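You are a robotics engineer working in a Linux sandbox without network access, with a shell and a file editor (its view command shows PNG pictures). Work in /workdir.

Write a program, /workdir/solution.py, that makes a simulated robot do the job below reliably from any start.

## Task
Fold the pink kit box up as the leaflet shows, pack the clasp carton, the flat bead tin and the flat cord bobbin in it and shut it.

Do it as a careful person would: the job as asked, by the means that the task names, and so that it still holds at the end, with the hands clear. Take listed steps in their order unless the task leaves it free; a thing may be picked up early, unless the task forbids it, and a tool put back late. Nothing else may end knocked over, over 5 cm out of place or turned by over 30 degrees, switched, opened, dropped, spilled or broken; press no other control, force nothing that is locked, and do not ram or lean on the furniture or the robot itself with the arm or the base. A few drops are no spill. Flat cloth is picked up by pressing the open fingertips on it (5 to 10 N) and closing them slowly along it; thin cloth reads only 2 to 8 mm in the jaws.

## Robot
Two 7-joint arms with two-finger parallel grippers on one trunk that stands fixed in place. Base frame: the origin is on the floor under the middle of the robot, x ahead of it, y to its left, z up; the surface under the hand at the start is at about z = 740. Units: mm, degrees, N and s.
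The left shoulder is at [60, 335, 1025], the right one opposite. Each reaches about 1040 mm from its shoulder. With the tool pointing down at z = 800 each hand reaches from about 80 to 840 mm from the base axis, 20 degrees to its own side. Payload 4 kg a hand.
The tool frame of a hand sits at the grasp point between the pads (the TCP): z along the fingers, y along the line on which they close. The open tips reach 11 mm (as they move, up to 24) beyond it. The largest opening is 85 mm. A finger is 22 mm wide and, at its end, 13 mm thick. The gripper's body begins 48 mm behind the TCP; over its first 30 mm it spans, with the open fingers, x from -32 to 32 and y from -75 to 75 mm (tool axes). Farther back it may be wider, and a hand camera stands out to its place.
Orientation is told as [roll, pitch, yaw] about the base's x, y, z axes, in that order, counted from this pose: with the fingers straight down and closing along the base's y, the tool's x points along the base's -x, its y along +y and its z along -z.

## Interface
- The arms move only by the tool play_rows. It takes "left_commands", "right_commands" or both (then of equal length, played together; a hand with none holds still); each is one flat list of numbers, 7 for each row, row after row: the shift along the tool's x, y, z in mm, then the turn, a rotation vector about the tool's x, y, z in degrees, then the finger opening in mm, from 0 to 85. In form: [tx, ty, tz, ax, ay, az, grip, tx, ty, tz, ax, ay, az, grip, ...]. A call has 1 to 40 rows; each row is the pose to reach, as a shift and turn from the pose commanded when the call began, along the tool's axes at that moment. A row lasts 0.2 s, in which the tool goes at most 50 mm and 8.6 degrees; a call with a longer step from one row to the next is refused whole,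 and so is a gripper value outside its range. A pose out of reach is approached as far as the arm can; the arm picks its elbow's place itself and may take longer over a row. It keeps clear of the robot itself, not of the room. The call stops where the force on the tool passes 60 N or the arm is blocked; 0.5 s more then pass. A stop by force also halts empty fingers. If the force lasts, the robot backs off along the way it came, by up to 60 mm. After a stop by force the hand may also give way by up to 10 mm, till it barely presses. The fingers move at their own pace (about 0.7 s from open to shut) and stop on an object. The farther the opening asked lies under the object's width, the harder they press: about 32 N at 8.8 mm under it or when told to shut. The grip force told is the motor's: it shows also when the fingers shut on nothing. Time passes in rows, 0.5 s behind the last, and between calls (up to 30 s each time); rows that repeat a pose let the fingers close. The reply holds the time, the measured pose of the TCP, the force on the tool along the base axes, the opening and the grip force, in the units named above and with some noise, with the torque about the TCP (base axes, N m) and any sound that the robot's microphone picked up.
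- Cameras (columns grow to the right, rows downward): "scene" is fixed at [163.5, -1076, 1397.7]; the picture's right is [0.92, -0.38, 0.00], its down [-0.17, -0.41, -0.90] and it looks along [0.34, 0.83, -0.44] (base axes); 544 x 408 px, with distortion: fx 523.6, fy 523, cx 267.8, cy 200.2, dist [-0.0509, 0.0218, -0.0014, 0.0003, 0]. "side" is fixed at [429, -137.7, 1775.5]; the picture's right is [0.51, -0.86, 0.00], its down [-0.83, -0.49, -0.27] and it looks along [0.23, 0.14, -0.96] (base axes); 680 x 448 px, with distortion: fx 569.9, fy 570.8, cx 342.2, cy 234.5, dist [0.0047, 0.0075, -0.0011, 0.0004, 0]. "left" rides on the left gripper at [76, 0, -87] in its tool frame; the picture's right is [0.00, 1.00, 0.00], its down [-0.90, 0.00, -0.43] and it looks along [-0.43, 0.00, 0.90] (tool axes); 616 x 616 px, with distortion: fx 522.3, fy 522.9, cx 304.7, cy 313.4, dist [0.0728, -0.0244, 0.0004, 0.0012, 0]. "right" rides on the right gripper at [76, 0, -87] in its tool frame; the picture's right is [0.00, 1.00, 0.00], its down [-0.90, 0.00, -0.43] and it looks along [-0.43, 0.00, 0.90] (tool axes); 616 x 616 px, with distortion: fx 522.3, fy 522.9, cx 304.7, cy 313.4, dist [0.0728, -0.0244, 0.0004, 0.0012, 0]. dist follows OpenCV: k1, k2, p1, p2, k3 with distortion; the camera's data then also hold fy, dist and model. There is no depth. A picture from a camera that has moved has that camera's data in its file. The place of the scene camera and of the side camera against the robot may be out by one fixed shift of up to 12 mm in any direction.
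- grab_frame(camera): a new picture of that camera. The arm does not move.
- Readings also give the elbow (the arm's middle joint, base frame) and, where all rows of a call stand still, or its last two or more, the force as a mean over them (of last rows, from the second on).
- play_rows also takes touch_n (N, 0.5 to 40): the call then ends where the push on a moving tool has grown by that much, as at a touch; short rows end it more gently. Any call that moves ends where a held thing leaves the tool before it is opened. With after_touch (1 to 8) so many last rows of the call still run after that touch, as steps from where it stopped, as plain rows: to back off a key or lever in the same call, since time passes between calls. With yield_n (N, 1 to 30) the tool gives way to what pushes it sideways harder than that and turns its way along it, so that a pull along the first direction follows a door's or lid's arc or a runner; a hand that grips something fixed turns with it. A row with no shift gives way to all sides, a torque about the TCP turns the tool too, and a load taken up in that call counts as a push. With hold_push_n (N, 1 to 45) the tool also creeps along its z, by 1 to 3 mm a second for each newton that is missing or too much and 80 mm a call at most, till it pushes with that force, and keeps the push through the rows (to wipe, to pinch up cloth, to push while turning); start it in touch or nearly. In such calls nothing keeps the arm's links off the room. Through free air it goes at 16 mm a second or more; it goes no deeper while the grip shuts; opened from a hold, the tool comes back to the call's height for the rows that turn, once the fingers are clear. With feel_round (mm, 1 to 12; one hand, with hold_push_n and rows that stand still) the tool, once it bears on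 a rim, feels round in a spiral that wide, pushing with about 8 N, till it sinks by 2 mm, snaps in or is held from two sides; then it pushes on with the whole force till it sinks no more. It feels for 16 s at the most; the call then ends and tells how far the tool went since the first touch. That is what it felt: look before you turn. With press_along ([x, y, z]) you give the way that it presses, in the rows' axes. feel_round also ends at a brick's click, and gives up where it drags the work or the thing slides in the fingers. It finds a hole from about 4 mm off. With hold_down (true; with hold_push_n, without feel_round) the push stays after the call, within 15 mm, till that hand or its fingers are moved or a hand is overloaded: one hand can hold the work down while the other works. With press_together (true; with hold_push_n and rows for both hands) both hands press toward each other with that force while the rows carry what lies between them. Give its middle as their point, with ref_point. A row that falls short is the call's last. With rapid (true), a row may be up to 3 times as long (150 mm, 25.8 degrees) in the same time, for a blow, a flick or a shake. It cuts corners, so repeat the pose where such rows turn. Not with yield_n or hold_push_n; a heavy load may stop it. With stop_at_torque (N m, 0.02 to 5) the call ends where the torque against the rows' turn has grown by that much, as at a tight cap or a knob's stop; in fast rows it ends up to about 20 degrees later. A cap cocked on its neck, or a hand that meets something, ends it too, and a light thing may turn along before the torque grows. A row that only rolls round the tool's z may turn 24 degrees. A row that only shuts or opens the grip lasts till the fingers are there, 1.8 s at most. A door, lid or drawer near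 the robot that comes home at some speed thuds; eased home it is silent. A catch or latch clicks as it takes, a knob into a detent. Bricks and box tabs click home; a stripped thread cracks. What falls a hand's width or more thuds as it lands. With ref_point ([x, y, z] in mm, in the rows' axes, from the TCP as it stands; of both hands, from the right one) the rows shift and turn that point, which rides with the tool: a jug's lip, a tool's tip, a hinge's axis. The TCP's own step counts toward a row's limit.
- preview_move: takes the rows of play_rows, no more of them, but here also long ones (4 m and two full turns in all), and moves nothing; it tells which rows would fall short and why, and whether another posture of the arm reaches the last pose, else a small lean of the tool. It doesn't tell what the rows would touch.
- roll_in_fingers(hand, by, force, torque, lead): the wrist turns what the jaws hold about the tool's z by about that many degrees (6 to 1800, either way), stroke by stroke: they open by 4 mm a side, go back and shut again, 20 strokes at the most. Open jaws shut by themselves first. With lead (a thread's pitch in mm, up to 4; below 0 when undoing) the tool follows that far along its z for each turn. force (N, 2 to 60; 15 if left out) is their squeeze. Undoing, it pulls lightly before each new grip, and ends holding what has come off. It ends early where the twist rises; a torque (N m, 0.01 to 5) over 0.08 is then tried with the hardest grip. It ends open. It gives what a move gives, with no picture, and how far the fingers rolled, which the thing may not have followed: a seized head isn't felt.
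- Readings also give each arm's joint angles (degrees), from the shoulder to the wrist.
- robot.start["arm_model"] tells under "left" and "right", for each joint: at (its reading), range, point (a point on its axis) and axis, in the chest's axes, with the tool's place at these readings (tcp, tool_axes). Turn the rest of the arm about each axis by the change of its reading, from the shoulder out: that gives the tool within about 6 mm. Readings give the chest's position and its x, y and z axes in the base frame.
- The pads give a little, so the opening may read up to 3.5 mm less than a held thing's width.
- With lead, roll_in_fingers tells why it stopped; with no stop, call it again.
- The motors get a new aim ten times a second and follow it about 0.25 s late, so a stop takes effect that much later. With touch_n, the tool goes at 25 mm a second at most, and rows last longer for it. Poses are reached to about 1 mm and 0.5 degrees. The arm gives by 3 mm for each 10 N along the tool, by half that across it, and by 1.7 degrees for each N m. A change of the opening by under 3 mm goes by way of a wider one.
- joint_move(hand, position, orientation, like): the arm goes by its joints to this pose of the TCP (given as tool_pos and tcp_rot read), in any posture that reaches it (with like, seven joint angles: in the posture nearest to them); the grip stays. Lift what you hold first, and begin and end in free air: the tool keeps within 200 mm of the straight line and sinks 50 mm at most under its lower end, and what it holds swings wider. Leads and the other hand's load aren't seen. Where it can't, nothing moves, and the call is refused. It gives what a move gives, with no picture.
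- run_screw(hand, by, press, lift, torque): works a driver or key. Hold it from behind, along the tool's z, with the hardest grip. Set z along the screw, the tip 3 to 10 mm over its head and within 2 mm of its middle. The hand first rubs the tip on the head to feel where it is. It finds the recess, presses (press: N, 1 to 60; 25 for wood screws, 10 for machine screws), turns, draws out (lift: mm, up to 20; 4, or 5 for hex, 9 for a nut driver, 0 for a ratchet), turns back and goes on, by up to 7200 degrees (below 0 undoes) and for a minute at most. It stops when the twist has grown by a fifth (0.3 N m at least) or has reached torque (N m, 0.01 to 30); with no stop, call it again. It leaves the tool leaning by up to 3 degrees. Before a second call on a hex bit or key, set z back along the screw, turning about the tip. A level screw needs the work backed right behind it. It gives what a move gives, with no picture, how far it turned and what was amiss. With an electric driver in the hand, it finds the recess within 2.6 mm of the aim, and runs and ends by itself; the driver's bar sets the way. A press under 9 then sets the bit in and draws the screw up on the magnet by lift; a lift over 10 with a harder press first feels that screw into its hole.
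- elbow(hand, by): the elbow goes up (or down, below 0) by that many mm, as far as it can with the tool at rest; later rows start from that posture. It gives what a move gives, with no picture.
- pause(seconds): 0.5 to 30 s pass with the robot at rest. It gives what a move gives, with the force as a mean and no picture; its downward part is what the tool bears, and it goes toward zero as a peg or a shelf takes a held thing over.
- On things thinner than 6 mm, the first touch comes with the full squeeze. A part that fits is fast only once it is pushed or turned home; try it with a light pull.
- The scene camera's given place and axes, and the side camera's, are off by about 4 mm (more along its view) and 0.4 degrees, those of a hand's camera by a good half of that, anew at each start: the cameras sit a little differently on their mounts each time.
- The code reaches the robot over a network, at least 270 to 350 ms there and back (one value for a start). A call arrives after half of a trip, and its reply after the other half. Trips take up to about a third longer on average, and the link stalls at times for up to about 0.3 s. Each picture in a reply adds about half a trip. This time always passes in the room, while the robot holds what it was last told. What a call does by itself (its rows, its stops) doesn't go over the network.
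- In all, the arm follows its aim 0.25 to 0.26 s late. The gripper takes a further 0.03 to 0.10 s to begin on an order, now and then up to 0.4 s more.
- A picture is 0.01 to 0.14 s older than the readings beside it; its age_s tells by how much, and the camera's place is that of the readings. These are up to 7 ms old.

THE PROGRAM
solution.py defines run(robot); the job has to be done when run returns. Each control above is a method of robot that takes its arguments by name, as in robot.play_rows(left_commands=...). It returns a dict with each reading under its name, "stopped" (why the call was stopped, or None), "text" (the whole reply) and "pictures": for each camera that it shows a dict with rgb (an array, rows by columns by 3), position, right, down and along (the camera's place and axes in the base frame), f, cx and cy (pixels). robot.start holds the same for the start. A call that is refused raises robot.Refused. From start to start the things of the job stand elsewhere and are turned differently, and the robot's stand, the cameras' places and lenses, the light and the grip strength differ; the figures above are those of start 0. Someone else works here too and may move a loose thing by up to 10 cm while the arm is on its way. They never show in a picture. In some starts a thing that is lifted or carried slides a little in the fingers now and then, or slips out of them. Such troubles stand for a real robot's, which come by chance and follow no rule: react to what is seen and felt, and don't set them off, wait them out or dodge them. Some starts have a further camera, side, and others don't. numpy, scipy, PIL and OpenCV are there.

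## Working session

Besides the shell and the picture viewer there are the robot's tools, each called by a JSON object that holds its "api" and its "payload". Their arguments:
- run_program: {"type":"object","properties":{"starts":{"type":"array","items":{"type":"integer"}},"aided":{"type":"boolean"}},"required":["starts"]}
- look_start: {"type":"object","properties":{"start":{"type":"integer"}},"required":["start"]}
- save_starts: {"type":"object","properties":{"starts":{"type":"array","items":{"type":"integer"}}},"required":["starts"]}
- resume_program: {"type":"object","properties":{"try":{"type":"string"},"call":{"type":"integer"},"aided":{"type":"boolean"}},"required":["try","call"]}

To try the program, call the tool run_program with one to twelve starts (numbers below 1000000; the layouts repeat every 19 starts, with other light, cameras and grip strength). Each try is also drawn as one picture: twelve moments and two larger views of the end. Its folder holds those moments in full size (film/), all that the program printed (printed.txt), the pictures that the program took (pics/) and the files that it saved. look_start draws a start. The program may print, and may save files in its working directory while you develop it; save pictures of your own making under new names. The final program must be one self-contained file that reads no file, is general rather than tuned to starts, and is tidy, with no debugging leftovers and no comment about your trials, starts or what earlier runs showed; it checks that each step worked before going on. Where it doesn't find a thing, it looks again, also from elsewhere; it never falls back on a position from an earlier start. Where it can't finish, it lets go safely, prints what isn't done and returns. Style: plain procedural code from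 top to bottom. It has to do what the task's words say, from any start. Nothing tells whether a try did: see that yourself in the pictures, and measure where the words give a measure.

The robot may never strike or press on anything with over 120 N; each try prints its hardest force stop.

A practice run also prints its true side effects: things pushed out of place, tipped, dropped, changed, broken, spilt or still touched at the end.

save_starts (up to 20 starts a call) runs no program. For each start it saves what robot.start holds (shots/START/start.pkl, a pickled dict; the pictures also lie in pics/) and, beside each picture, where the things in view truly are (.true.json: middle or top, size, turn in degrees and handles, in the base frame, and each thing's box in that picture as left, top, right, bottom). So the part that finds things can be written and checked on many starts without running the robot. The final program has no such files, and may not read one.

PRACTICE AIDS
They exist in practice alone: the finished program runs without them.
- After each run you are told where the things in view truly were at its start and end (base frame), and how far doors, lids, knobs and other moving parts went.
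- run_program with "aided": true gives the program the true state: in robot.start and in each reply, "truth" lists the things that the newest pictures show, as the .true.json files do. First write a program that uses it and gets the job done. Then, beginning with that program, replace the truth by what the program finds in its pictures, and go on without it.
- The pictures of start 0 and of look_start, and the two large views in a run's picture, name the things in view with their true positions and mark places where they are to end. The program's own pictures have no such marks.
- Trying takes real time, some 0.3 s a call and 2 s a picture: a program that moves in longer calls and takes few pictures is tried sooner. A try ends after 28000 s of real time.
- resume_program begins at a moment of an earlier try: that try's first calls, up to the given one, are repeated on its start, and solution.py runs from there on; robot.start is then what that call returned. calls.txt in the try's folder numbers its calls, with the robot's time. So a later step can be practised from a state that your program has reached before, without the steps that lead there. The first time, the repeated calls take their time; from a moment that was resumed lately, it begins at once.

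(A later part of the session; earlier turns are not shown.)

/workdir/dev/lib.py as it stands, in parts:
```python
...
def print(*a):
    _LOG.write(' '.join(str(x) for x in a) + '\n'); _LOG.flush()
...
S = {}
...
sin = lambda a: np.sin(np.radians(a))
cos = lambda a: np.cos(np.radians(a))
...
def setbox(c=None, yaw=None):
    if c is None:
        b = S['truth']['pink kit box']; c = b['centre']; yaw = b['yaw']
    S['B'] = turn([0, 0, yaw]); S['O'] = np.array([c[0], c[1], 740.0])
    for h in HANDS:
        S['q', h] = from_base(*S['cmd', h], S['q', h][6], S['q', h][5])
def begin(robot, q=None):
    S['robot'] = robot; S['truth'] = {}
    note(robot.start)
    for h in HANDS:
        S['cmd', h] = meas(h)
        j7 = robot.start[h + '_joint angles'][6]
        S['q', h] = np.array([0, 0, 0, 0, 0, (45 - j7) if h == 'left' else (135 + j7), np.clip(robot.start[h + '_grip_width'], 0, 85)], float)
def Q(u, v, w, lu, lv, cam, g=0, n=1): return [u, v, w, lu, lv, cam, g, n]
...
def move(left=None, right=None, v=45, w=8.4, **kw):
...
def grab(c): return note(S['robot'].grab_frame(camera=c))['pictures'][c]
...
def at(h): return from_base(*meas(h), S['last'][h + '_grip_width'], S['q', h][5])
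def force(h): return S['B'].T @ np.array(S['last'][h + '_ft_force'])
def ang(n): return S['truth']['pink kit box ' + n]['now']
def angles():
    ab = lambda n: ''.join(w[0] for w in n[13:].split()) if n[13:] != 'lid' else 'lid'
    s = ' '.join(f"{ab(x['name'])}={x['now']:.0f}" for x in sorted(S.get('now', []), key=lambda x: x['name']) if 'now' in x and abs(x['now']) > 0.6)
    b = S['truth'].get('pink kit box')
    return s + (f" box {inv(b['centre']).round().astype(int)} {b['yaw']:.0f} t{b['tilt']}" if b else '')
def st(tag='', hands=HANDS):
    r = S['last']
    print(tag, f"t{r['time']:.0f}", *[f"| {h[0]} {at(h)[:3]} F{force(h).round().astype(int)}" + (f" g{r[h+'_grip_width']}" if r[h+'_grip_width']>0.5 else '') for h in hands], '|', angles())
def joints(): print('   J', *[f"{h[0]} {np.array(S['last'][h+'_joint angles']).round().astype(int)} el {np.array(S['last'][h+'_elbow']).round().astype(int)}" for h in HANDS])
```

```bash
cd /workdir; cat > dev/e4.py <<'EOF'
def run(robot):
    begin(robot); setbox()
    grab('side')
    U=-103
    move(right=[Q(-10,-10,100,0,-20,270,85),Q(-10,-10,9,0,-20,270,85),2],left=[Q(-150,150,150,0,0,0),Q(U,238,40,0,0,0),Q(U,238,5,0,0,0),2]); st('above'); joints()
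    r=move(right=[8],hold_push_n=25,hold_down=True); st('held'); print(r['text'])
    grab('side')
    r=move(left=[Q(U,238,-4,0,0,0)],v=1.5,touch_n=2); st('table')
    z=at('left')[2]
    r=move(left=[Q(U,238,0.2,0,0,0),2]); st('table2')
    r=move(left=[Q(U,215,0.2,0,0,0)],v=2,touch_n=3); st('edge'); print(r['text'])
    e=at('left')[1]; L=e-8-54
    push=5
    c=lambda a,r,n=1: Q(U,54+8+r*cos(a),r*sin(a)+0.2,0,0,0,n=n)
    move(left=[c(0,L-push,2),2]); st('push')
    for a0 in (0,10,20,30,40,50,60,70,80,90):
        move(left=[c(a,L-push,2 if a0<20 else 1) for a in (a0+2.5,a0+5,a0+7.5,a0+10)]+[2]); st(f'{a0+10}')
        if ang('back wall')<2: return
    grab('scene')
    move(left=[c(a,L-push,1) for a in (90,80,70,60,50)]+[c(50,L+25)]); st('off')
    grab('scene')
EOF
cat dev/lib.py dev/e4.py > solution.py
```

```text
(no output)
```

{"api": "run_program", "payload": {"starts": [13], "aided": true}}

```text
start 13: the program ran to its end; ended at 19 s after 9 calls; force stops 0; side effects: kit mailer is still touched; picture: runs/015_start13/film.png
truly, at the start (base frame, mm): pink kit box middle [500.0, 36.0, 741.0], turned -86.0 degrees; clasp carton middle [644.0, -313.0, 748.0], turned -121.0 degrees; pink kit box inside top [504.0, 36.0, 743.0], turned -86.0 degrees; flat bead tin middle [766.0, -217.0, 748.0], turned -59.0 degrees; flat cord bobbin middle [590.0, 268.0, 748.0], turned -104.0 degrees; pink kit box left outer wall middle [491.0, 164.0, 741.0], turned to -0.0 degrees (shut 90.0, open 0.0); pink kit box left wall top middle [489.0, 202.0, 741.0], turned to 0.0 degrees (shut 90.0, open 0.0); pink kit box left inner wall middle [486.0, 239.0, 741.0], turned to 0.0 degrees (shut 90.0, open 0.0); pink kit box left back ear middle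 [579.0, 155.0, 741.0], turned to 0.0 degrees (shut 90.0, open 0.0); pink kit box left front ear middle [405.0, 144.0, 741.0], turned to -0.0 degrees (shut 90.0, open 0.0); pink kit box left lid wing middle [667.0, 155.0, 741.0], turned to 0.0 degrees (shut 90.0, open 0.0); pink kit box back wall middle [588.0, 42.0, 741.0], turned to -0.0 degrees (shut 90.0, open 0.0); pink kit box front wall middle [412.0, 30.0, 741.0], turned to 0.0 degrees (shut 90.0, open 0.0); pink kit box lid middle [675.0, 48.0, 741.0], turned to -0.0 degrees (shut 90.0, open 0.0); pink kit box right inner wall middle [513.0, -167.0, 741.0], turned to 0.0 degrees (shut 90.0, open 0.0); pink kit box right wall top middle [510.0, -129.0, 741.0], turned to 0.0 degrees (shut 90.0, open 0.0)
truly, at the end (base frame, mm): pink kit box middle [503.0, 38.0, 741.0], turned -86.0 degrees; clasp carton middle [644.0, -313.0, 748.0], turned -121.0 degrees; pink kit box inside top [507.0, 38.0, 743.0], turned -86.0 degrees; flat bead tin middle [766.0, -217.0, 748.0], turned -59.0 degrees; flat cord bobbin middle [590.0, 268.0, 748.0], turned -104.0 degrees; pink kit box left lid wing middle [670.0, 156.0, 742.0], turned to -0.0 degrees (shut 90.0, open 0.0); pink kit box front wall middle [415.0, 32.0, 742.0], turned to 0.0 degrees (shut 90.0, open 0.0); pink kit box back wall middle [591.0, 44.0, 741.0], turned to 0.0 degrees (shut 90.0, open 0.0); pink kit box left outer wall middle [494.0, 165.0, 742.0], turned to 0.1 degrees (shut 90.0, open 0.0); pink kit box tuck flap middle [761.0, 55.0, 742.0], turned to 0.0 degrees (shut 90.0, open 0.0); pink kit box lid middle [678.0, 49.0, 742.0], turned to -0.0 degrees (shut 90.0, open 0.0); pink kit box left front ear middle [408.0, 146.0, 742.0], turned to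 0.0 degrees (shut 90.0, open 0.0); pink kit box left back ear middle [582.0, 157.0, 742.0], turned to 0.0 degrees (shut 90.0, open 0.0); pink kit box right outer wall middle [511.0, -90.0, 742.0], turned to 0.0 degrees (shut 90.0, open 0.0); pink kit box right front ear middle [423.0, -82.0, 742.0], turned to 0.0 degrees (shut 90.0, open 0.0); pink kit box left wall top middle [492.0, 203.0, 742.0], turned to -0.0 degrees (shut 90.0, open 0.0)
truly, parts that move: pink kit box left outer wall turns from 90 (shut) to 0 (open) degrees: -0 at the start, -0 to 0.1 on the way, 0.1 at the end; pink kit box left wall top turns from 90 (shut) to 0 (open) degrees: 0 at the start, 0 to 0 on the way, -0 at the end; pink kit box left inner wall turns from 90 (shut) to 0 (open) degrees: 0 at the start, 0 to 0 on the way, 0 at the end; pink kit box left back ear turns from 90 (shut) to 0 (open) degrees: 0 at the start, 0 to 0 on the way, 0 at the end; pink kit box left front ear turns from 90 (shut) to 0 (open) degrees: -0 at the start, -0 to -0 on the way, 0 at the end; pink kit box left lid wing turns from 90 (shut) to 0 (open) degrees: 0 at the start, 0 to 0 on the way, -0 at the end; pink kit box back wall turns from 90 (shut) to 0 (open) degrees: -0 at the start, -0 to -0 on the way, 0 at the end; pink kit box front wall turns from 90 (shut) to 0 (open) degrees: 0 at the start, 0 to 0 on the way, 0 at the end
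```

```bash
cd /workdir; d=$(ls -d runs/*|tail -1); cat $d/log.txt
```

```text
above t5 | l [-103.   237.7    3.6] F[1 0 0] | r [-10.3  -9.6   9.8] F[0 0 0] g85.2 |  box [0 0 1] -86 t0
   J l [ 12  70 -10  38   9  73  68] el [ 445  255 1170] r [ 24  56 -42  97  76  48  77] el [ 381 -197 1259]
held t8 | l [-103.2  237.4    4.4] F[0 0 0] | r [-12.8  -4.6   5.5] F[ 3 -7 22] g85.8 |  box [-2  2  1] -86 t0
time: 7.6
left_tool_pos: [729.7, 155.5, 768.3]
left_tcp_rot: [0.1, 0.0, 94.0]
left_ft_force: [-0.3, 0.3, -0.3]
left_mean force: [0.06, -0.2, 0.08]
left_moment: [0.0, -0.03, 0.02]
left_grip_width: 0.0
left_gripper_force: 31.1
left_joint angles: [11.8, 69.8, -9.6, 38.2, 9.3, 72.6, 68.0]
left_elbow: [445.1, 255.2, 1170.5]
right_tool_pos: [490.7, 48.2, 755.9]
right_tcp_rot: [-0.1, -20.1, 4.1]
right_ft_force: [-6.6, -3.1, 22.4]
right_mean force: [-5.98, -2.77, 17.99]
right_still pressing with: 25
right_moment: [-0.36, 0.21, -0.06]
right_grip_width: 85.8
right_gripper_force: 1.5
right_joint angles: [24.5, 57.0, -41.2, 95.8, 76.4, 48.3, 77.3]
right_elbow: [381.5, -191.6, 1255.2]
right joints allow a turn about the tool's z of: [360.0, -100.0]
chest position: [-0.6, -0.1, 1024.8]
chest axes: [[1.0, 0.0, 0.0005], [0.0, 1.0, 0.0001], [-0.0005, -0.0001, 1.0]]
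table t10 | l [-103.6  237.4    0.1] F[0 0 0] | r [-12.9  -4.5   5.5] F[ 2 -7 23] g85.8 |  box [-2  2  1] -86 t0
table2 t12 | l [-103.1  238.     0. ] F[-1  1  0] | r [-12.9  -4.5   5.5] F[ 2 -7 23] g85.8 |  box [-2  3  1] -86 t0
edge t14 | l [-102.5  228.7    2.5] F[ 0 -1  2] | r [-12.9  -4.4   5.5] F[ 3 -7 23] g86.3 |  box [-2  3  1] -86 t0
time: 13.9
left_tool_pos: [721.0, 154.2, 766.4]
left_tcp_rot: [0.0, 0.1, 94.0]
left_ft_force: [-1.2, 0.3, 2.2]
left_moment: [-0.04, 0.03, -0.01]
left_grip_width: 0.0
left_gripper_force: 30.9
left_joint angles: [11.7, 68.3, -9.7, 42.1, 9.4, 70.2, 67.4]
left_elbow: [443.5, 258.5, 1180.6]
right_tool_pos: [490.9, 48.3, 755.9]
right_tcp_rot: [-0.1, -20.2, 4.1]
right_ft_force: [-6.8, -3.4, 23.5]
right_still pressing with: 25
right_moment: [-0.34, 0.21, -0.07]
right_grip_width: 86.3
right_gripper_force: 1.7
right_joint angles: [24.5, 57.0, -41.1, 95.8, 76.4, 48.3, 77.2]
right_elbow: [381.5, -191.6, 1255.2]
left joints allow a turn about the tool's z of: [120.0, -260.0]
chest position: [-0.6, -0.2, 1024.8]
chest axes: [[1.0, 0.0, 0.0006], [0.0, 1.0, 0.0001], [-0.0006, -0.0001, 1.0]]
stopped in row 7 (left hand): the force on the tool changed by as much as was asked; the commanded pose now lies on the row's line, as far along as the tool got
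push t16 | l [-102.4  227.     2.5] F[0 3 4] | r [-12.9  -4.4   5.5] F[ 2 -7 24] g86.3 |  box [-2  3  1] -86 t0
10 t18 | l [-102.7  222.    25.7] F[1 0 1] | r [-13.   -4.3   5.5] F[ 2 -7 23] g86.3 |  box [-2  3  1] -86 t0
```

```bash
cd /workdir; cat runs/015_start13/calls.txt; cat > dev/e4.py <<'EOF'
def run(robot):
    begin(robot); print(list(robot.start)); grab('side'); setbox(); st()
    for U,V,cam in ((-103,219,-90),(-30,290,-90),(-30,290,0),(-103,219,0)):
        hw=11 if cam==-90 else 7.5
        lv=-5 if V>250 else 0
        move(left=[Q(U,V+hw+6,20,0,0,cam),Q(U,V+hw+6,5,0,0,cam),2,Q(U,V+hw+6,-0.8,0,0,cam,n=2),2]); st(f'down {U} {V} {cam}',['left'])
        for d in (3,1,-1,-3,-5,-7):
            move(left=[Q(U,V+hw+d,-0.8,0,0,cam),2]); st(f'  {V+hw+d}',['left'])
        move(left=[Q(U,V+hw+6,-0.8,0,0,cam),Q(U,V+hw+6,20,0,0,cam)])
EOF
cat dev/lib.py dev/e4.py > solution.py
```

```text
1 0.3 s grab_frame
2 5.1 s play_rows
3 7.6 s play_rows
4 7.9 s grab_frame
5 10.2 s play_rows
6 11.7 s play_rows
7 13.9 s play_rows
8 15.6 s play_rows
9 18.4 s play_rows
```

{"api": "resume_program", "payload": {"try": "015_start13", "call": 3, "aided": true}}

```text
start 13: the program ran to its end; ended at 61 s after 33 calls; force stops 0; side effects: kit mailer is still touched; picture: runs/016_start13/film.png
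truly, at the start (base frame, mm): pink kit box middle [500.0, 36.0, 741.0], turned -86.0 degrees; clasp carton middle [644.0, -313.0, 748.0], turned -121.0 degrees; pink kit box inside top [504.0, 36.0, 743.0], turned -86.0 degrees; flat bead tin middle [766.0, -217.0, 748.0], turned -59.0 degrees; flat cord bobbin middle [590.0, 268.0, 748.0], turned -104.0 degrees; pink kit box left outer wall middle [491.0, 164.0, 741.0], turned to -0.0 degrees (shut 90.0, open 0.0); pink kit box left wall top middle [489.0, 202.0, 741.0], turned to 0.0 degrees (shut 90.0, open 0.0); pink kit box left inner wall middle [486.0, 239.0, 741.0], turned to 0.0 degrees (shut 90.0, open 0.0); pink kit box left back ear middle [579.0, 155.0, 741.0], turned to 0.0 degrees (shut 90.0, open 0.0); pink kit box left front ear middle [405.0, 144.0, 741.0], turned to -0.0 degrees (shut 90.0, open 0.0); pink kit box left lid wing middle [667.0, 155.0, 741.0], turned to 0.0 degrees (shut 90.0, open 0.0); pink kit box back wall middle [588.0, 42.0, 741.0], turned to -0.0 degrees (shut 90.0, open 0.0); pink kit box front wall middle [412.0, 30.0, 741.0], turned to 0.0 degrees (shut 90.0, open 0.0); pink kit box lid middle [675.0, 48.0, 741.0], turned to -0.0 degrees (shut 90.0, open 0.0); pink kit box right inner wall middle [513.0, -167.0, 741.0], turned to 0.0 degrees (shut 90.0, open 0.0); pink kit box right wall top middle [510.0, -129.0, 741.0], turned to 0.0 degrees (shut 90.0, open 0.0)
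truly, at the end (base frame, mm): pink kit box middle [505.0, 39.0, 741.0], turned -86.0 degrees; clasp carton middle [644.0, -313.0, 748.0], turned -121.0 degrees; pink kit box inside top [509.0, 39.0, 743.0], turned -86.0 degrees; flat bead tin middle [766.0, -217.0, 748.0], turned -59.0 degrees; flat cord bobbin middle [590.0, 268.0, 748.0], turned -104.0 degrees; pink kit box left lid wing middle [672.0, 158.0, 742.0], turned to 0.0 degrees (shut 90.0, open 0.0); pink kit box front wall middle [417.0, 33.0, 742.0], turned to 0.2 degrees (shut 90.0, open 0.0); pink kit box back wall middle [593.0, 45.0, 742.0], turned to 0.0 degrees (shut 90.0, open 0.0); pink kit box tuck flap middle [763.0, 56.0, 742.0], turned to 0.0 degrees (shut 90.0, open 0.0); pink kit box left outer wall middle [496.0, 167.0, 742.0], turned to 0.1 degrees (shut 90.0, open 0.0); pink kit box lid middle [680.0, 50.0, 742.0], turned to -0.0 degrees (shut 90.0, open 0.0); pink kit box left front ear middle [410.0, 147.0, 742.0], turned to 0.1 degrees (shut 90.0, open 0.0); pink kit box right outer wall middle [513.0, -89.0, 742.0], turned to 0.4 degrees (shut 90.0, open 0.0); pink kit box left back ear middle [584.0, 158.0, 742.0], turned to 0.1 degrees (shut 90.0, open 0.0); pink kit box right front ear middle [425.0, -81.0, 742.0], turned to 0.2 degrees (shut 90.0, open 0.0); pink kit box left wall top middle [494.0, 204.0, 742.0], turned to -0.0 degrees (shut 90.0, open 0.0)
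truly, parts that move: pink kit box left outer wall turns from 90 (shut) to 0 (open) degrees: -0 at the start, -0 to 0.2 on the way, 0.1 at the end; pink kit box left wall top turns from 90 (shut) to 0 (open) degrees: 0 at the start, 0 to 0 on the way, -0 at the end; pink kit box left inner wall turns from 90 (shut) to 0 (open) degrees: 0 at the start, 0 to 0 on the way, 0 at the end; pink kit box left back ear turns from 90 (shut) to 0 (open) degrees: 0 at the start, 0 to 0.1 on the way, 0.1 at the end; pink kit box left front ear turns from 90 (shut) to 0 (open) degrees: -0 at the start, -0 to 0.1 on the way, 0.1 at the end; pink kit box left lid wing turns from 90 (shut) to 0 (open) degrees: 0 at the start, 0 to 0.1 on the way, 0 at the end; pink kit box back wall turns from 90 (shut) to 0 (open) degrees: -0 at the start, -0 to -0 on the way, 0 at the end; pink kit box front wall turns from 90 (shut) to 0 (open) degrees: 0 at the start, 0 to 0.2 on the way, 0.2 at the end
```

```bash
cd /workdir; d=$(ls -d runs/*|tail -1); echo $d; cat $d/log.txt
```

```text
runs/016_start13
['stopped', 'text', 'time', 'left_tool_pos', 'left_tcp_rot', 'left_ft_force', 'left_mean force', 'left_moment', 'left_grip_width', 'left_gripper_force', 'left_joint angles', 'left_elbow', 'right_tool_pos', 'right_tcp_rot', 'right_ft_force', 'right_mean force', 'right_still pressing with', 'right_moment', 'right_grip_width', 'right_gripper_force', 'right_joint angles', 'right_elbow', "right joints allow a turn about the tool's z of", 'chest position', 'chest axes', 'truth', 'pictures', 'arm_model']
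 t7 | l [-101.4  233.2    4.3] F[1 0 0] | r [-11.5  -7.9   5.4] F[ 2 -7 24] g86.1 |  box [0 0 1] -86 t0
down -103 219 -90 t13 | l [-103.   237.    -0.1] F[-1 -1  0] |  box [0 0 1] -86 t0
  233 t14 | l [-102.7  233.8    0.1] F[-1  0  0] |  box [0 0 1] -86 t0
  231 t16 | l [-103.1  232.1    0.4] F[0 0 0] |  box [0 0 1] -86 t0
  229 t17 | l [-102.8  229.4    0.7] F[ 0  0 -1] |  box [0 0 1] -86 t0
  227 t18 | l [-103.1  227.9    1.7] F[0 1 2] |  box [0 0 1] -86 t0
  225 t20 | l [-103.   226.1    2.7] F[0 1 2] |  box [0 0 1] -86 t0
  223 t21 | l [-103.1  224.9    2.8] F[0 2 3] |  box [0 0 1] -86 t0
    !! left hand out of reach, approached as far as the arm can: row 2 (row 2: joint 4 at its end (1 is at the shoulder); short by 24.0 mm and 0.0 degrees)
down -30 290 -90 t24 | l [-71.1 266.2  20.7] F[0 0 0] |  box [0 0 1] -86 t0
    !! left hand out of reach, approached as far as the arm can: row 1 (row 1: joint 4 at its end (1 is at the shoulder); short by 27.0 mm and 0.0 degrees)
  304 t26 | l [-69.5 267.8  19.9] F[ 0 -1  0] |  box [-1  0  1] -86 t0
    !! left hand out of reach, approached as far as the arm can: row 1 (row 1: joint 4 at its end (1 is at the shoulder); short by 26.0 mm and 1.0 degrees)
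  302 t27 | l [-66.8 268.5  17.7] F[ 0  0 -1] |  box [-1  0  1] -86 t0
    !! left hand out of reach, approached as far as the arm can: row 1 (row 1: joint 4 at its end (1 is at the shoulder); short by 24.0 mm and 1.0 degrees)
  300 t28 | l [-65.4 269.   16.5] F[0 0 0] |  box [-1  0  1] -86 t0
    !! left hand out of reach, approached as far as the arm can: row 1 (row 1: joint 4 at its end (1 is at the shoulder); short by 23.0 mm and 1.0 degrees)
  298 t29 | l [-63.3 270.4  15.9] F[ 1 -1 -1] |  box [-1  0  1] -86 t0
    !! left hand out of reach, approached as far as the arm can: row 1 (row 1: joint 4 at its end (1 is at the shoulder); short by 21.0 mm and 1.0 degrees)
  296 t30 | l [-62.  270.5  14.7] F[0 1 1] |  box [-1  0  1] -86 t0
    !! left hand out of reach, approached as far as the arm can: row 1 (row 1: joint 4 at its end (1 is at the shoulder); short by 41.0 mm and 2.0 degrees)
  294 t32 | l [-60.1 270.9  13.7] F[0 0 1] |  box [-1  0  1] -86 t0
    !! left hand out of reach, approached as far as the arm can: row 1 (row 1: joint 4 at its end (1 is at the shoulder); short by 24.0 mm and 1.0 degrees)
    !! left hand out of reach, approached as far as the arm can: row 2 (row 2: joint 4 at its end (1 is at the shoulder); short by 6.0 mm and 8.0 degrees)
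down -30 290 0 t35 | l [-57.  272.8  13.7] F[0 0 0] |  box [-1  0  1] -86 t0
    !! left hand out of reach, approached as far as the arm can: row 2 (row 2: joint 4 at its end (1 is at the shoulder); short by 6.0 mm and 8.0 degrees)
  300.5 t37 | l [-54.8 273.3  12. ] F[0 0 1] |  box [-1  0  1] -86 t0
    !! left hand out of reach, approached as far as the arm can: row 2 (row 2: joint 4 at its end (1 is at the shoulder); short by 6.0 mm and 8.0 degrees)
  298.5 t39 | l [-52.8 274.2  10.9] F[0 0 0] |  box [-1  0  1] -86 t0
    !! left hand out of reach, approached as far as the arm can: row 1 (row 1: joint 4 at its end (1 is at the shoulder); short by 3.0 mm and 3.0 degrees)
  296.5 t40 | l [-51.5 274.    8.8] F[-1  0  0] |  box [-1  0  1] -86 t0
    !! left hand out of reach, approached as far as the arm can: row 1 (row 1: joint 4 at its end (1 is at the shoulder); short by 3.0 mm and 3.0 degrees)
  294.5 t41 | l [-50.6 274.8   8.2] F[0 1 0] |  box [-1  0  1] -86 t0
    !! left hand out of reach, approached as far as the arm can: row 1 (row 1: joint 4 at its end (1 is at the shoulder); short by 3.0 mm and 4.0 degrees)
  292.5 t43 | l [-49.2 274.3   7.7] F[0 0 0] |  box [-1  0  1] -86 t0
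    !! left hand out of reach, approached as far as the arm can: row 2 (row 2: joint 4 at its end (1 is at the shoulder); short by 6.0 mm and 7.0 degrees)
  290.5 t44 | l [-46.9 274.9   6.3] F[-1  0  1] |  box [-1  1  1] -86 t0
    !! left hand out of reach, approached as far as the arm can: row 1 (row 1: joint 4 at its end (1 is at the shoulder); short by 5.0 mm and 4.0 degrees)
down -103 219 0 t50 | l [-102.4  232.6    0. ] F[ 0 -2  4] |  box [-1  1  1] -86 t0
  229.5 t51 | l [-102.8  230.3    0. ] F[0 2 3] |  box [-1  1  1] -86 t0
  227.5 t53 | l [-102.9  228.8    0.5] F[-1  2  3] |  box [-1  1  1] -86 t0
  225.5 t54 | l [-102.9  227.9    1.5] F[1 2 3] |  box [-1  1  1] -86 t0
  223.5 t55 | l [-102.9  226.6    2.3] F[-1  3  4] |  box [-1  1  1] -86 t0
  221.5 t57 | l [-102.6  224.1    2.5] F[0 3 5] |  box [-1  1  1] -86 t0
  219.5 t58 | l [-102.7  222.8    2.4] F[-1  3  6] |  box [-1  1  1] -86 t0
```

```bash
cd /workdir; cat > dev/e4.py <<'EOF'
def probe(h,u,v,az,cam,lu=0,lv=0,hw=11,ds=(1,-1,-3,-5,-8)):
    P=lambda d,w,n=1: Q(u+(hw+d)*cos(az),v+(hw+d)*sin(az),w,lu,lv,cam,n=n)
    move(**{h:[P(6,20),P(6,5),1,P(6,-1.2,2),1]}); st(f'down {u} {v} {cam}',[h])
    for d in ds:
        move(**{h:[P(d,-1.2),1]}); q=at(h); f=force(h)
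        print(f'   cmd {d} at {(q[0]-u)*cos(az)+(q[1]-v)*sin(az)-hw:.1f} w {q[2]:.1f} Fn {f[0]*cos(az)+f[1]*sin(az):.1f} Fz {f[2]:.1f}', angles())
    move(**{h:[P(ds[-1],5,3),P(ds[-1],12,2),1]}); st('   up',[h])
    move(**{h:[P(ds[-1],0,3),P(6,0),P(6,30)]})
def run(robot):
    begin(robot); setbox(); grab('side')
    move(right=[Q(-10,-10,100,0,-20,270,85),Q(-10,-10,9,0,-20,270,85),2],left=[Q(-150,150,150,0,0,-70)])
    Rc=S['cmd','right'][1]
    r=move(right=[8],hold_push_n=25,hold_down=True,press_along=[float(x) for x in Rc.T@[0,0,-1]]); st('held')
    probe('left',-110,211,110.6,-69.4)
    probe('left',-40,290,90,-90,lv=-10)
    probe('left',-235,0,180,0)
    probe('left',-139,-85,180,0)
EOF
cat dev/lib.py dev/e4.py > solution.py
```

```text
(no output)
```

{"api": "run_program", "payload": {"starts": [13,18], "aided": true}}

```text
start 13: the program ran to its end; ended at 61 s after 35 calls; force stops 0; side effects: kit mailer is still touched; picture: runs/017_start13/film.png
truly, at the start (base frame, mm): pink kit box middle [500.0, 36.0, 741.0], turned -86.0 degrees; clasp carton middle [644.0, -313.0, 748.0], turned -121.0 degrees; pink kit box inside top [504.0, 36.0, 743.0], turned -86.0 degrees; flat bead tin middle [766.0, -217.0, 748.0], turned -59.0 degrees; flat cord bobbin middle [590.0, 268.0, 748.0], turned -104.0 degrees; pink kit box left outer wall middle [491.0, 164.0, 741.0], turned to -0.0 degrees (shut 90.0, open 0.0); pink kit box left wall top middle [489.0, 202.0, 741.0], turned to 0.0 degrees (shut 90.0, open 0.0); pink kit box left inner wall middle [486.0, 239.0, 741.0], turned to 0.0 degrees (shut 90.0, open 0.0); pink kit box left back ear middle [579.0, 155.0, 741.0], turned to 0.0 degrees (shut 90.0, open 0.0);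 pink kit box left front ear middle [405.0, 144.0, 741.0], turned to -0.0 degrees (shut 90.0, open 0.0); pink kit box left lid wing middle [667.0, 155.0, 741.0], turned to 0.0 degrees (shut 90.0, open 0.0); pink kit box back wall middle [588.0, 42.0, 741.0], turned to -0.0 degrees (shut 90.0, open 0.0); pink kit box front wall middle [412.0, 30.0, 741.0], turned to 0.0 degrees (shut 90.0, open 0.0); pink kit box lid middle [675.0, 48.0, 741.0], turned to -0.0 degrees (shut 90.0, open 0.0); pink kit box right inner wall middle [513.0, -167.0, 741.0], turned to 0.0 degrees (shut 90.0, open 0.0); pink kit box right wall top middle [510.0, -129.0, 741.0], turned to 0.0 degrees (shut 90.0, open 0.0)
truly, at the end (base frame, mm): pink kit box middle [500.0, 37.0, 741.0], turned -85.0 degrees; clasp carton middle [644.0, -313.0, 748.0], turned -121.0 degrees; pink kit box inside top [504.0, 37.0, 743.0], turned -85.0 degrees; flat bead tin middle [766.0, -217.0, 748.0], turned -59.0 degrees; flat cord bobbin middle [590.0, 268.0, 748.0], turned -104.0 degrees; pink kit box left front ear middle [404.0, 143.0, 742.0], turned to 0.0 degrees (shut 90.0, open 0.0); pink kit box front wall middle [413.0, 29.0, 741.0], turned to 0.0 degrees (shut 90.0, open 0.0); pink kit box left wall top middle [486.0, 202.0, 742.0], turned to -0.0 degrees (shut 90.0, open 0.0); pink kit box left outer wall middle [490.0, 164.0, 742.0], turned to 0.1 degrees (shut 90.0, open 0.0); pink kit box back wall middle [589.0, 44.0, 741.0], turned to -0.0 degrees (shut 90.0, open 0.0); pink kit box left inner wall middle [483.0, 239.0, 742.0], turned to 0.3 degrees (shut 90.0, open 0.0); pink kit box right outer wall middle [511.0, -91.0, 742.0], turned to 0.5 degrees (shut 90.0, open 0.0); pink kit box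 left back ear middle [578.0, 158.0, 742.0], turned to 0.1 degrees (shut 90.0, open 0.0); pink kit box right front ear middle [423.0, -84.0, 742.0], turned to 0.0 degrees (shut 90.0, open 0.0); pink kit box right back ear middle [597.0, -69.0, 742.0], turned to 0.0 degrees (shut 90.0, open 0.0); pink kit box right wall top middle [514.0, -129.0, 742.0], turned to -0.0 degrees (shut 90.0, open 0.0)
truly, parts that move: pink kit box left outer wall turns from 90 (shut) to 0 (open) degrees: -0 at the start, -0 to 0.2 on the way, 0.1 at the end; pink kit box left wall top turns from 90 (shut) to 0 (open) degrees: 0 at the start, 0 to 4.7 on the way, -0 at the end; pink kit box left inner wall turns from 90 (shut) to 0 (open) degrees: 0 at the start, 0 to 5 on the way, 0.3 at the end; pink kit box left back ear turns from 90 (shut) to 0 (open) degrees: 0 at the start, 0 to 0.1 on the way, 0.1 at the end; pink kit box left front ear turns from 90 (shut) to 0 (open) degrees: -0 at the start, -0 to 0.9 on the way, 0 at the end; pink kit box left lid wing turns from 90 (shut) to 0 (open) degrees: 0 at the start, 0 to 2.1 on the way, 0.1 at the end; pink kit box back wall turns from 90 (shut) to 0 (open) degrees: -0 at the start, -0 to 2.9 on the way, -0 at the end; pink kit box front wall turns from 90 (shut) to 0 (open) degrees: 0 at the start, 0 to 0.6 on the way, 0 at the end

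start 18: the program ran to its end; ended at 62 s after 35 calls; force stops 0; side effects: kit mailer is still touched; picture: runs/017_start18/film.png
truly, at the start (base frame, mm): pink kit box middle [464.0, -50.0, 741.0], turned -88.0 degrees; clasp carton middle [706.0, -337.0, 748.0], turned 125.0 degrees; pink kit box inside top [468.0, -49.0, 743.0], turned -88.0 degrees; flat bead tin middle [619.0, -238.0, 748.0], turned -6.0 degrees; flat cord bobbin middle [652.0, 243.0, 748.0], turned 74.0 degrees; pink kit box left inner wall middle [455.0, 153.0, 741.0], turned to 0.0 degrees (shut 90.0, open 0.0); pink kit box left wall top middle [457.0, 116.0, 741.0], turned to 0.0 degrees (shut 90.0, open 0.0); pink kit box left outer wall middle [458.0, 78.0, 741.0], turned to -0.0 degrees (shut 90.0, open 0.0); pink kit box left back ear middle [546.0, 68.0, 741.0], turned to 0.0 degrees (shut 90.0, open 0.0); pink kit box left lid wing middle [634.0, 65.0, 741.0], turned to 0.0 degrees (shut 90.0, open 0.0); pink kit box left front ear middle [372.0, 60.0, 741.0], turned to -0.0 degrees (shut 90.0, open 0.0); pink kit box right inner wall middle [472.0, -253.0, 741.0], turned to 0.0 degrees (shut 90.0, open 0.0); pink kit box right wall top middle [471.0, -215.0, 741.0], turned to 0.0 degrees (shut 90.0, open 0.0); pink kit box right outer wall middle [469.0, -178.0, 741.0], turned to -0.0 degrees (shut 90.0, open 0.0); pink kit box back wall middle [552.0, -46.0, 741.0], turned to -0.0 degrees (shut 90.0, open 0.0); pink kit box right front ear middle [381.0, -167.0, 741.0], turned to -0.0 degrees (shut 90.0, open 0.0)
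truly, at the end (base frame, mm): pink kit box middle [464.0, -50.0, 741.0], turned -87.0 degrees; clasp carton middle [706.0, -337.0, 748.0], turned 125.0 degrees; pink kit box inside top [468.0, -49.0, 743.0], turned -87.0 degrees; flat bead tin middle [619.0, -238.0, 748.0], turned -6.0 degrees; flat cord bobbin middle [652.0, 243.0, 748.0], turned 74.0 degrees; pink kit box left front ear middle [371.0, 59.0, 741.0], turned to 0.0 degrees (shut 90.0, open 0.0); pink kit box front wall middle [376.0, -54.0, 741.0], turned to 0.0 degrees (shut 90.0, open 0.0); pink kit box left wall top middle [455.0, 116.0, 742.0], turned to -0.0 degrees (shut 90.0, open 0.0); pink kit box left outer wall middle [457.0, 78.0, 742.0], turned to 0.2 degrees (shut 90.0, open 0.0); pink kit box back wall middle [552.0, -45.0, 741.0], turned to -0.0 degrees (shut 90.0, open 0.0); pink kit box left inner wall middle [453.0, 153.0, 742.0], turned to -0.0 degrees (shut 90.0, open 0.0); pink kit box right outer wall middle [471.0, -177.0, 741.0], turned to 0.0 degrees (shut 90.0, open 0.0); pink kit box left back ear middle [545.0, 69.0, 742.0], turned to 0.0 degrees (shut 90.0, open 0.0); pink kit box right front ear middle [383.0, -168.0, 742.0], turned to 0.0 degrees (shut 90.0, open 0.0); pink kit box right back ear middle [557.0, -159.0, 741.0], turned to 0.0 degrees (shut 90.0, open 0.0); pink kit box right wall top middle [473.0, -215.0, 742.0], turned to -0.0 degrees (shut 90.0, open 0.0)
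truly, parts that move: pink kit box left inner wall turns from 90 (shut) to 0 (open) degrees: 0 at the start, 0 to 4.8 on the way, -0 at the end; pink kit box left wall top turns from 90 (shut) to 0 (open) degrees: 0 at the start, 0 to 4.5 on the way, -0 at the end; pink kit box left outer wall turns from 90 (shut) to 0 (open) degrees: -0 at the start, -0 to 0.2 on the way, 0.2 at the end; pink kit box left back ear turns from 90 (shut) to 0 (open) degrees: 0 at the start, 0 to 0 on the way, 0 at the end; pink kit box left lid wing turns from 90 (shut) to 0 (open) degrees: 0 at the start, 0 to 2.1 on the way, 0.2 at the end; pink kit box left front ear turns from 90 (shut) to 0 (open) degrees: -0 at the start, -0 to 4.7 on the way, 0 at the end; pink kit box right inner wall turns from 90 (shut) to 0 (open) degrees: 0 at the start, 0 to 0 on the way, 0 at the end; pink kit box right wall top turns from 90 (shut) to 0 (open) degrees: 0 at the start, 0 to 0 on the way, -0 at the end
```

```bash
cd /workdir; for d in $(ls -d runs/*|tail -2); do echo $d; cat $d/log.txt; done
```

```text
runs/017_start13
held t7 | l [-149.8  149.1  150.2] F[0 0 0] | r [-10.2  -9.7   5.6] F[ 6 -5 25] g85.4 |  box [0 0 1] -86 t0
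down -110 211 -69.4 t10 | l [-115.8  227.    -0.2] F[0 0 3] |  box [0 0 1] -86 t0
   cmd 1 at 1.8 w 0.0 Fn 2.2 Fz 2.0  box [-1  0  1] -86 t0
   cmd -1 at 0.8 w -0.1 Fn 2.5 Fz 2.5  box [-1  0  1] -86 t0
   cmd -3 at 0.8 w -0.1 Fn 5.1 Fz 2.4  box [-1  0  1] -86 t0
   cmd -5 at 0.7 w 0.0 Fn 7.1 Fz 1.1  box [-1  0  1] -86 t0
   cmd -8 at 0.3 w 0.4 Fn 11.3 Fz -0.4  box [-1  0  1] -86 t0
   up t18 | l [-115.9  220.1   13.4] F[-3 10  1] | bw=3 llw=2 lid=3 box [-1  0  1] -86 t0
down -40 290 -90 t23 | l [-40.2 307.3   1.8] F[ 0 -2  4] |  box [-1  0  1] -86 t0
   cmd 1 at 3.6 w 1.9 Fn 1.1 Fz 4.0  box [-1  0  1] -86 t0
   cmd -1 at 0.7 w 1.9 Fn 2.0 Fz 2.8  box [-1  0  1] -86 t0
   cmd -3 at 0.7 w 1.9 Fn 5.4 Fz 2.6  box [-1  0  1] -86 t0
   cmd -5 at 0.4 w 2.0 Fn 8.9 Fz 0.5  box [-1  0  1] -86 t0
   cmd -8 at -0.6 w 2.1 Fn 12.5 Fz 0.6  box [-1 -1  1] -86 t0
   up t31 | l [-42.8 299.7  13.9] F[ 0 13  0] | lid=3 tf=3 box [-1 -1  1] -86 t0
down -235 0 0 t37 | l [-252.    -0.6    0. ] F[ 0 -1  6] |  box [-2 -1  1] -86 t0
   cmd 1 at 3.2 w -0.1 Fn 3.9 Fz 6.5  box [-2 -1  1] -86 t0
   cmd -1 at 2.7 w -0.1 Fn 5.9 Fz 4.2  box [-2 -1  1] -86 t0
   cmd -3 at 2.6 w -0.1 Fn 8.4 Fz 4.4  box [-2 -1  1] -86 t0
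   cmd -5 at 2.6 w 0.0 Fn 10.8 Fz 4.7  box [-2 -1  1] -86 t0
   cmd -8 at 2.5 w 0.0 Fn 13.7 Fz 4.9  box [-1 -1  1] -86 t0
   up t46 | l [-246.9    0.4   11.7] F[-13   3   2] | liw=5 lwt=5 box [-1 -1  1] -86 t0
down -139 -85 0 t50 | l [-156.2  -86.3    0.1] F[-1 -1  5] |  box [-1  0  1] -86 t0
   cmd 1 at 4.3 w 0.1 Fn 8.2 Fz 8.4  box [-1  0  1] -86 t0
   cmd -1 at 3.1 w 0.1 Fn 8.7 Fz 7.9  box [-1  0  1] -86 t0
   cmd -3 at 2.3 w 0.1 Fn 12.6 Fz 8.0  box [-1  0  1] -86 t0
   cmd -5 at 1.0 w 0.0 Fn 13.6 Fz 8.6  box [-1  0  1] -86 t0
   cmd -8 at 0.9 w 0.0 Fn 16.7 Fz 7.0  box [-1  0  1] -86 t0
   up t58 | l [-147.4  -86.5    7.7] F[-10   0  -5] | lfe=1 box [-1  0  1] -85 t0
runs/017_start18
held t6 | l [-150.3  148.3  150.7] F[0 0 0] | r [-10.9 -10.4   5.5] F[ 4 -5 25] g85.5 |  box [0 0 1] -88 t0
down -110 211 -69.4 t9 | l [-115.5  226.7   -0.1] F[0 1 0] |  box [0 0 1] -88 t0
   cmd 1 at 1.5 w -0.1 Fn 0.6 Fz 2.9  box [0 0 1] -88 t0
   cmd -1 at 1.0 w -0.1 Fn 0.7 Fz 2.4  box [-1  0  1] -88 t0
   cmd -3 at 0.1 w 0.1 Fn 4.2 Fz 1.7  box [-1  0  1] -88 t0
   cmd -5 at 0.1 w 0.1 Fn 7.4 Fz 1.3  box [-1  0  1] -88 t0
   cmd -8 at -0.2 w 0.2 Fn 9.9 Fz -0.5  box [-1  0  1] -87 t0
   up t18 | l [-114.8  220.1   13. ] F[-3  8  1] | bw=3 llw=2 lid=2 box [-1 -1  1] -87 t0
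down -40 290 -90 t24 | l [-40.  307.4   2.1] F[-1  0  4] |  box [-1 -1  1] -87 t0
   cmd 1 at 3.0 w 1.9 Fn 2.6 Fz 4.7  box [-1 -1  1] -87 t0
   cmd -1 at 0.8 w 2.0 Fn 2.1 Fz 3.4  box [-1 -1  1] -87 t0
   cmd -3 at -0.1 w 1.7 Fn 3.5 Fz 3.2  box [-1 -1  1] -87 t0
   cmd -5 at -0.2 w 1.8 Fn 8.2 Fz 2.3  box [-1 -1  1] -87 t0
   cmd -8 at -0.9 w 2.1 Fn 10.9 Fz 0.7  box [-1 -1  1] -87 t0
   up t32 | l [-41.6 299.6  13.5] F[1 9 0] | lid=3 tf=2 box [-1 -1  1] -87 t0
down -235 0 0 t38 | l [-251.1    1.    -0.1] F[0 1 4] |  box [-1 -1  1] -87 t0
   cmd 1 at 2.5 w -0.0 Fn 2.7 Fz 2.9  box [-1 -1  1] -87 t0
   cmd -1 at 2.4 w -0.0 Fn 5.3 Fz 3.2  box [-1 -1  1] -87 t0
   cmd -3 at 2.5 w 0.1 Fn 8.6 Fz 3.8  box [-1 -1  1] -87 t0
   cmd -5 at 2.4 w 0.1 Fn 10.6 Fz 3.7  box [-1 -1  1] -87 t0
   cmd -8 at 2.2 w 0.1 Fn 15.4 Fz 4.7  box [-1 -1  1] -87 t0
   up t47 | l [-246.6    1.2   11.4] F[-13   3   1] | liw=5 lwt=4 box [ 0 -1  1] -87 t0
down -139 -85 0 t51 | l [-155.5  -84.9    0.2] F[-1 -2  3] |  box [ 0 -1  1] -87 t0
   cmd 1 at 3.3 w 0.2 Fn 7.9 Fz 4.5  box [ 0 -1  1] -87 t0
   cmd -1 at 2.8 w 0.2 Fn 9.5 Fz 4.7  box [0 0 1] -87 t0
   cmd -3 at 1.9 w 0.2 Fn 11.2 Fz 4.6  box [0 0 1] -87 t0
   cmd -5 at 0.1 w 0.1 Fn 14.2 Fz 4.8  box [0 0 1] -87 t0
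   cmd -8 at -0.2 w 0.1 Fn 17.8 Fz 8.7  box [0 0 1] -87 t0
   up t59 | l [-149.3  -87.1    7. ] F[-13  -1  -1] | lfe=5 box [0 0 1] -87 t0
```

```bash
cd /workdir; cat > dev/e4.py <<'EOF'
def hold(h,n=25):
    Rc=S['cmd',h][1]
    return move(**{h:[8]},hold_push_n=n,hold_down=True,press_along=[float(x) for x in Rc.T@[0,0,-1]])
def run(robot):
    begin(robot); setbox(); grab('side')
    U=-102; V=221-(102-83.5)*0.376; L=V-54
    def c(a,push,dw=-1.0,n=1):
        sl=np.degrees(np.arctan(0.376*cos(min(a,90))))
        r=L-push/cos(20.6)
        return Q(U-11*sin(sl),54+11*cos(sl)+r*cos(a),r*sin(a)+dw,0,0,-90+sl,n=n)
    move(right=[Q(-10,-10,100,0,-20,270,85),Q(-10,-10,9,0,-20,270,85),2],left=[Q(-150,150,150,0,0,-70),c(0,-7,30),c(0,-7,5)])
    hold('right'); st('held')
    push=6 if robot.start['truth'][0]['centre'][0]>480 else 4
    move(left=[c(0,-7,n=2),1,c(0,push,n=4),1]); st('push')
    for a0 in (0,10,20,30,40,50,60,70,80,90):
        move(left=[c(a,push,n=2 if a0<20 else 1) for a in (a0+2.5,a0+5,a0+7.5,a0+10)]+[1]); st(f'{a0+10}',['left'])
        if ang('back wall')<2: return
        if a0==30: grab('side')
    grab('scene')
    move(left=[c(a,push) for a in (90,80,70,60,50)]+[c(50,-25)]); st('off')
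    grab('scene')
EOF
cat dev/lib.py dev/e4.py > solution.py
```

```text
(no output)
```

{"api": "run_program", "payload": {"starts": [13,18], "aided": true}}

```text
start 13: the program ran to its end; ended at 33 s after 18 calls; force stops 0; side effects: kit mailer is still touched; picture: runs/018_start13/film.png
truly, at the start (base frame, mm): pink kit box middle [500.0, 36.0, 741.0], turned -86.0 degrees; clasp carton middle [644.0, -313.0, 748.0], turned -121.0 degrees; pink kit box inside top [504.0, 36.0, 743.0], turned -86.0 degrees; flat bead tin middle [766.0, -217.0, 748.0], turned -59.0 degrees; flat cord bobbin middle [590.0, 268.0, 748.0], turned -104.0 degrees; pink kit box left outer wall middle [491.0, 164.0, 741.0], turned to -0.0 degrees (shut 90.0, open 0.0); pink kit box left wall top middle [489.0, 202.0, 741.0], turned to 0.0 degrees (shut 90.0, open 0.0); pink kit box left inner wall middle [486.0, 239.0, 741.0], turned to 0.0 degrees (shut 90.0, open 0.0); pink kit box left back ear middle [579.0, 155.0, 741.0], turned to 0.0 degrees (shut 90.0, open 0.0); pink kit box left front ear middle [405.0, 144.0, 741.0], turned to -0.0 degrees (shut 90.0, open 0.0); pink kit box left lid wing middle [667.0, 155.0, 741.0], turned to 0.0 degrees (shut 90.0, open 0.0); pink kit box back wall middle [588.0, 42.0, 741.0], turned to -0.0 degrees (shut 90.0, open 0.0); pink kit box front wall middle [412.0, 30.0, 741.0], turned to 0.0 degrees (shut 90.0, open 0.0); pink kit box lid middle [675.0, 48.0, 741.0], turned to -0.0 degrees (shut 90.0, open 0.0); pink kit box right inner wall middle [513.0, -167.0, 741.0], turned to 0.0 degrees (shut 90.0, open 0.0); pink kit box right wall top middle [510.0, -129.0, 741.0], turned to 0.0 degrees (shut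 90.0, open 0.0)
truly, at the end (base frame, mm): pink kit box middle [499.0, 37.0, 741.0], turned -86.0 degrees; clasp carton middle [644.0, -313.0, 748.0], turned -121.0 degrees; pink kit box inside top [503.0, 38.0, 743.0], turned -86.0 degrees; flat bead tin middle [766.0, -217.0, 748.0], turned -59.0 degrees; flat cord bobbin middle [590.0, 268.0, 748.0], turned -104.0 degrees; pink kit box front wall middle [411.0, 31.0, 741.0], turned to 0.0 degrees (shut 90.0, open 0.0); pink kit box back wall middle [587.0, 44.0, 748.0], turned to 10.5 degrees (shut 90.0, open 0.0); pink kit box left outer wall middle [490.0, 165.0, 741.0], turned to 0.0 degrees (shut 90.0, open 0.0); pink kit box left front ear middle [404.0, 144.0, 742.0], turned to 0.0 degrees (shut 90.0, open 0.0); pink kit box right outer wall middle [509.0, -90.0, 741.0], turned to 0.0 degrees (shut 90.0, open 0.0); pink kit box left back ear middle [577.0, 157.0, 748.0], turned to 0.0 degrees (shut 90.0, open 0.0); pink kit box left lid wing middle [664.0, 157.0, 762.0], turned to -0.0 degrees (shut 90.0, open 0.0); pink kit box right front ear middle [421.0, -83.0, 742.0], turned to 0.0 degrees (shut 90.0, open 0.0); pink kit box left wall top middle [487.0, 203.0, 742.0], turned to -0.0 degrees (shut 90.0, open 0.0); pink kit box right back ear middle [594.0, -70.0, 748.0], turned to 0.0 degrees (shut 90.0, open 0.0); pink kit box right wall top middle [512.0, -128.0, 742.0], turned to -0.0 degrees (shut 90.0, open 0.0)
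truly, parts that move: pink kit box left outer wall turns from 90 (shut) to 0 (open) degrees: -0 at the start, -0 to -0 on the way, 0 at the end; pink kit box left wall top turns from 90 (shut) to 0 (open) degrees: 0 at the start, 0 to 0 on the way, -0 at the end; pink kit box left inner wall turns from 90 (shut) to 0 (open) degrees: 0 at the start, 0 to 0 on the way, 0 at the end; pink kit box left back ear turns from 90 (shut) to 0 (open) degrees: 0 at the start, 0 to 0 on the way, 0 at the end; pink kit box left front ear turns from 90 (shut) to 0 (open) degrees: -0 at the start, -0 to -0 on the way, 0 at the end; pink kit box left lid wing turns from 90 (shut) to 0 (open) degrees: 0 at the start, 0 to 9.1 on the way, -0 at the end; pink kit box back wall turns from 90 (shut) to 0 (open) degrees: -0 at the start, -0 to 39.5 on the way, 10.5 at the end; pink kit box front wall turns from 90 (shut) to 0 (open) degrees: 0 at the start, 0 to 0 on the way, 0 at the end

start 18: the program ran to its end; ended at 33 s after 18 calls; force stops 0; side effects: kit mailer is still touched; picture: runs/018_start18/film.png
truly, at the start (base frame, mm): pink kit box middle [464.0, -50.0, 741.0], turned -88.0 degrees; clasp carton middle [706.0, -337.0, 748.0], turned 125.0 degrees; pink kit box inside top [468.0, -49.0, 743.0], turned -88.0 degrees; flat bead tin middle [619.0, -238.0, 748.0], turned -6.0 degrees; flat cord bobbin middle [652.0, 243.0, 748.0], turned 74.0 degrees; pink kit box left inner wall middle [455.0, 153.0, 741.0], turned to 0.0 degrees (shut 90.0, open 0.0); pink kit box left wall top middle [457.0, 116.0, 741.0], turned to 0.0 degrees (shut 90.0, open 0.0); pink kit box left outer wall middle [458.0, 78.0, 741.0], turned to -0.0 degrees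 (shut 90.0, open 0.0); pink kit box left back ear middle [546.0, 68.0, 741.0], turned to 0.0 degrees (shut 90.0, open 0.0); pink kit box left lid wing middle [634.0, 65.0, 741.0], turned to 0.0 degrees (shut 90.0, open 0.0); pink kit box left front ear middle [372.0, 60.0, 741.0], turned to -0.0 degrees (shut 90.0, open 0.0); pink kit box right inner wall middle [472.0, -253.0, 741.0], turned to 0.0 degrees (shut 90.0, open 0.0); pink kit box right wall top middle [471.0, -215.0, 741.0], turned to 0.0 degrees (shut 90.0, open 0.0); pink kit box right outer wall middle [469.0, -178.0, 741.0], turned to -0.0 degrees (shut 90.0, open 0.0); pink kit box back wall middle [552.0, -46.0, 741.0], turned to -0.0 degrees (shut 90.0, open 0.0); pink kit box right front ear middle [381.0, -167.0, 741.0], turned to -0.0 degrees (shut 90.0, open 0.0)
truly, at the end (base frame, mm): pink kit box middle [464.0, -49.0, 741.0], turned -87.0 degrees; clasp carton middle [706.0, -337.0, 748.0], turned 125.0 degrees; pink kit box inside top [468.0, -49.0, 743.0], turned -87.0 degrees; flat bead tin middle [619.0, -238.0, 748.0], turned -6.0 degrees; flat cord bobbin middle [652.0, 243.0, 748.0], turned 74.0 degrees; pink kit box front wall middle [376.0, -53.0, 741.0], turned to 0.0 degrees (shut 90.0, open 0.0); pink kit box back wall middle [552.0, -45.0, 748.0], turned to 10.3 degrees (shut 90.0, open 0.0); pink kit box left outer wall middle [458.0, 79.0, 741.0], turned to 0.0 degrees (shut 90.0, open 0.0); pink kit box left front ear middle [372.0, 61.0, 742.0], turned to 0.0 degrees (shut 90.0, open 0.0); pink kit box right outer wall middle [470.0, -177.0, 741.0], turned to 0.0 degrees (shut 90.0, open 0.0); pink kit box left back ear middle [545.0, 68.0, 747.0], turned to 0.0 degrees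 (shut 90.0, open 0.0); pink kit box right front ear middle [382.0, -167.0, 742.0], turned to 0.0 degrees (shut 90.0, open 0.0); pink kit box left lid wing middle [632.0, 66.0, 762.0], turned to 0.4 degrees (shut 90.0, open 0.0); pink kit box left wall top middle [456.0, 117.0, 742.0], turned to -0.0 degrees (shut 90.0, open 0.0); pink kit box right back ear middle [555.0, -159.0, 747.0], turned to 0.0 degrees (shut 90.0, open 0.0); pink kit box right wall top middle [471.0, -215.0, 742.0], turned to -0.0 degrees (shut 90.0, open 0.0)
truly, parts that move: pink kit box left inner wall turns from 90 (shut) to 0 (open) degrees: 0 at the start, 0 to 0 on the way, -0 at the end; pink kit box left wall top turns from 90 (shut) to 0 (open) degrees: 0 at the start, 0 to 0 on the way, -0 at the end; pink kit box left outer wall turns from 90 (shut) to 0 (open) degrees: -0 at the start, -0 to -0 on the way, 0 at the end; pink kit box left back ear turns from 90 (shut) to 0 (open) degrees: 0 at the start, 0 to 0 on the way, 0 at the end; pink kit box left lid wing turns from 90 (shut) to 0 (open) degrees: 0 at the start, 0 to 7.3 on the way, 0.4 at the end; pink kit box left front ear turns from 90 (shut) to 0 (open) degrees: -0 at the start, -0 to -0 on the way, 0 at the end; pink kit box right inner wall turns from 90 (shut) to 0 (open) degrees: 0 at the start, 0 to 0 on the way, 0 at the end; pink kit box right wall top turns from 90 (shut) to 0 (open) degrees: 0 at the start, 0 to 0 on the way, -0 at the end
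```

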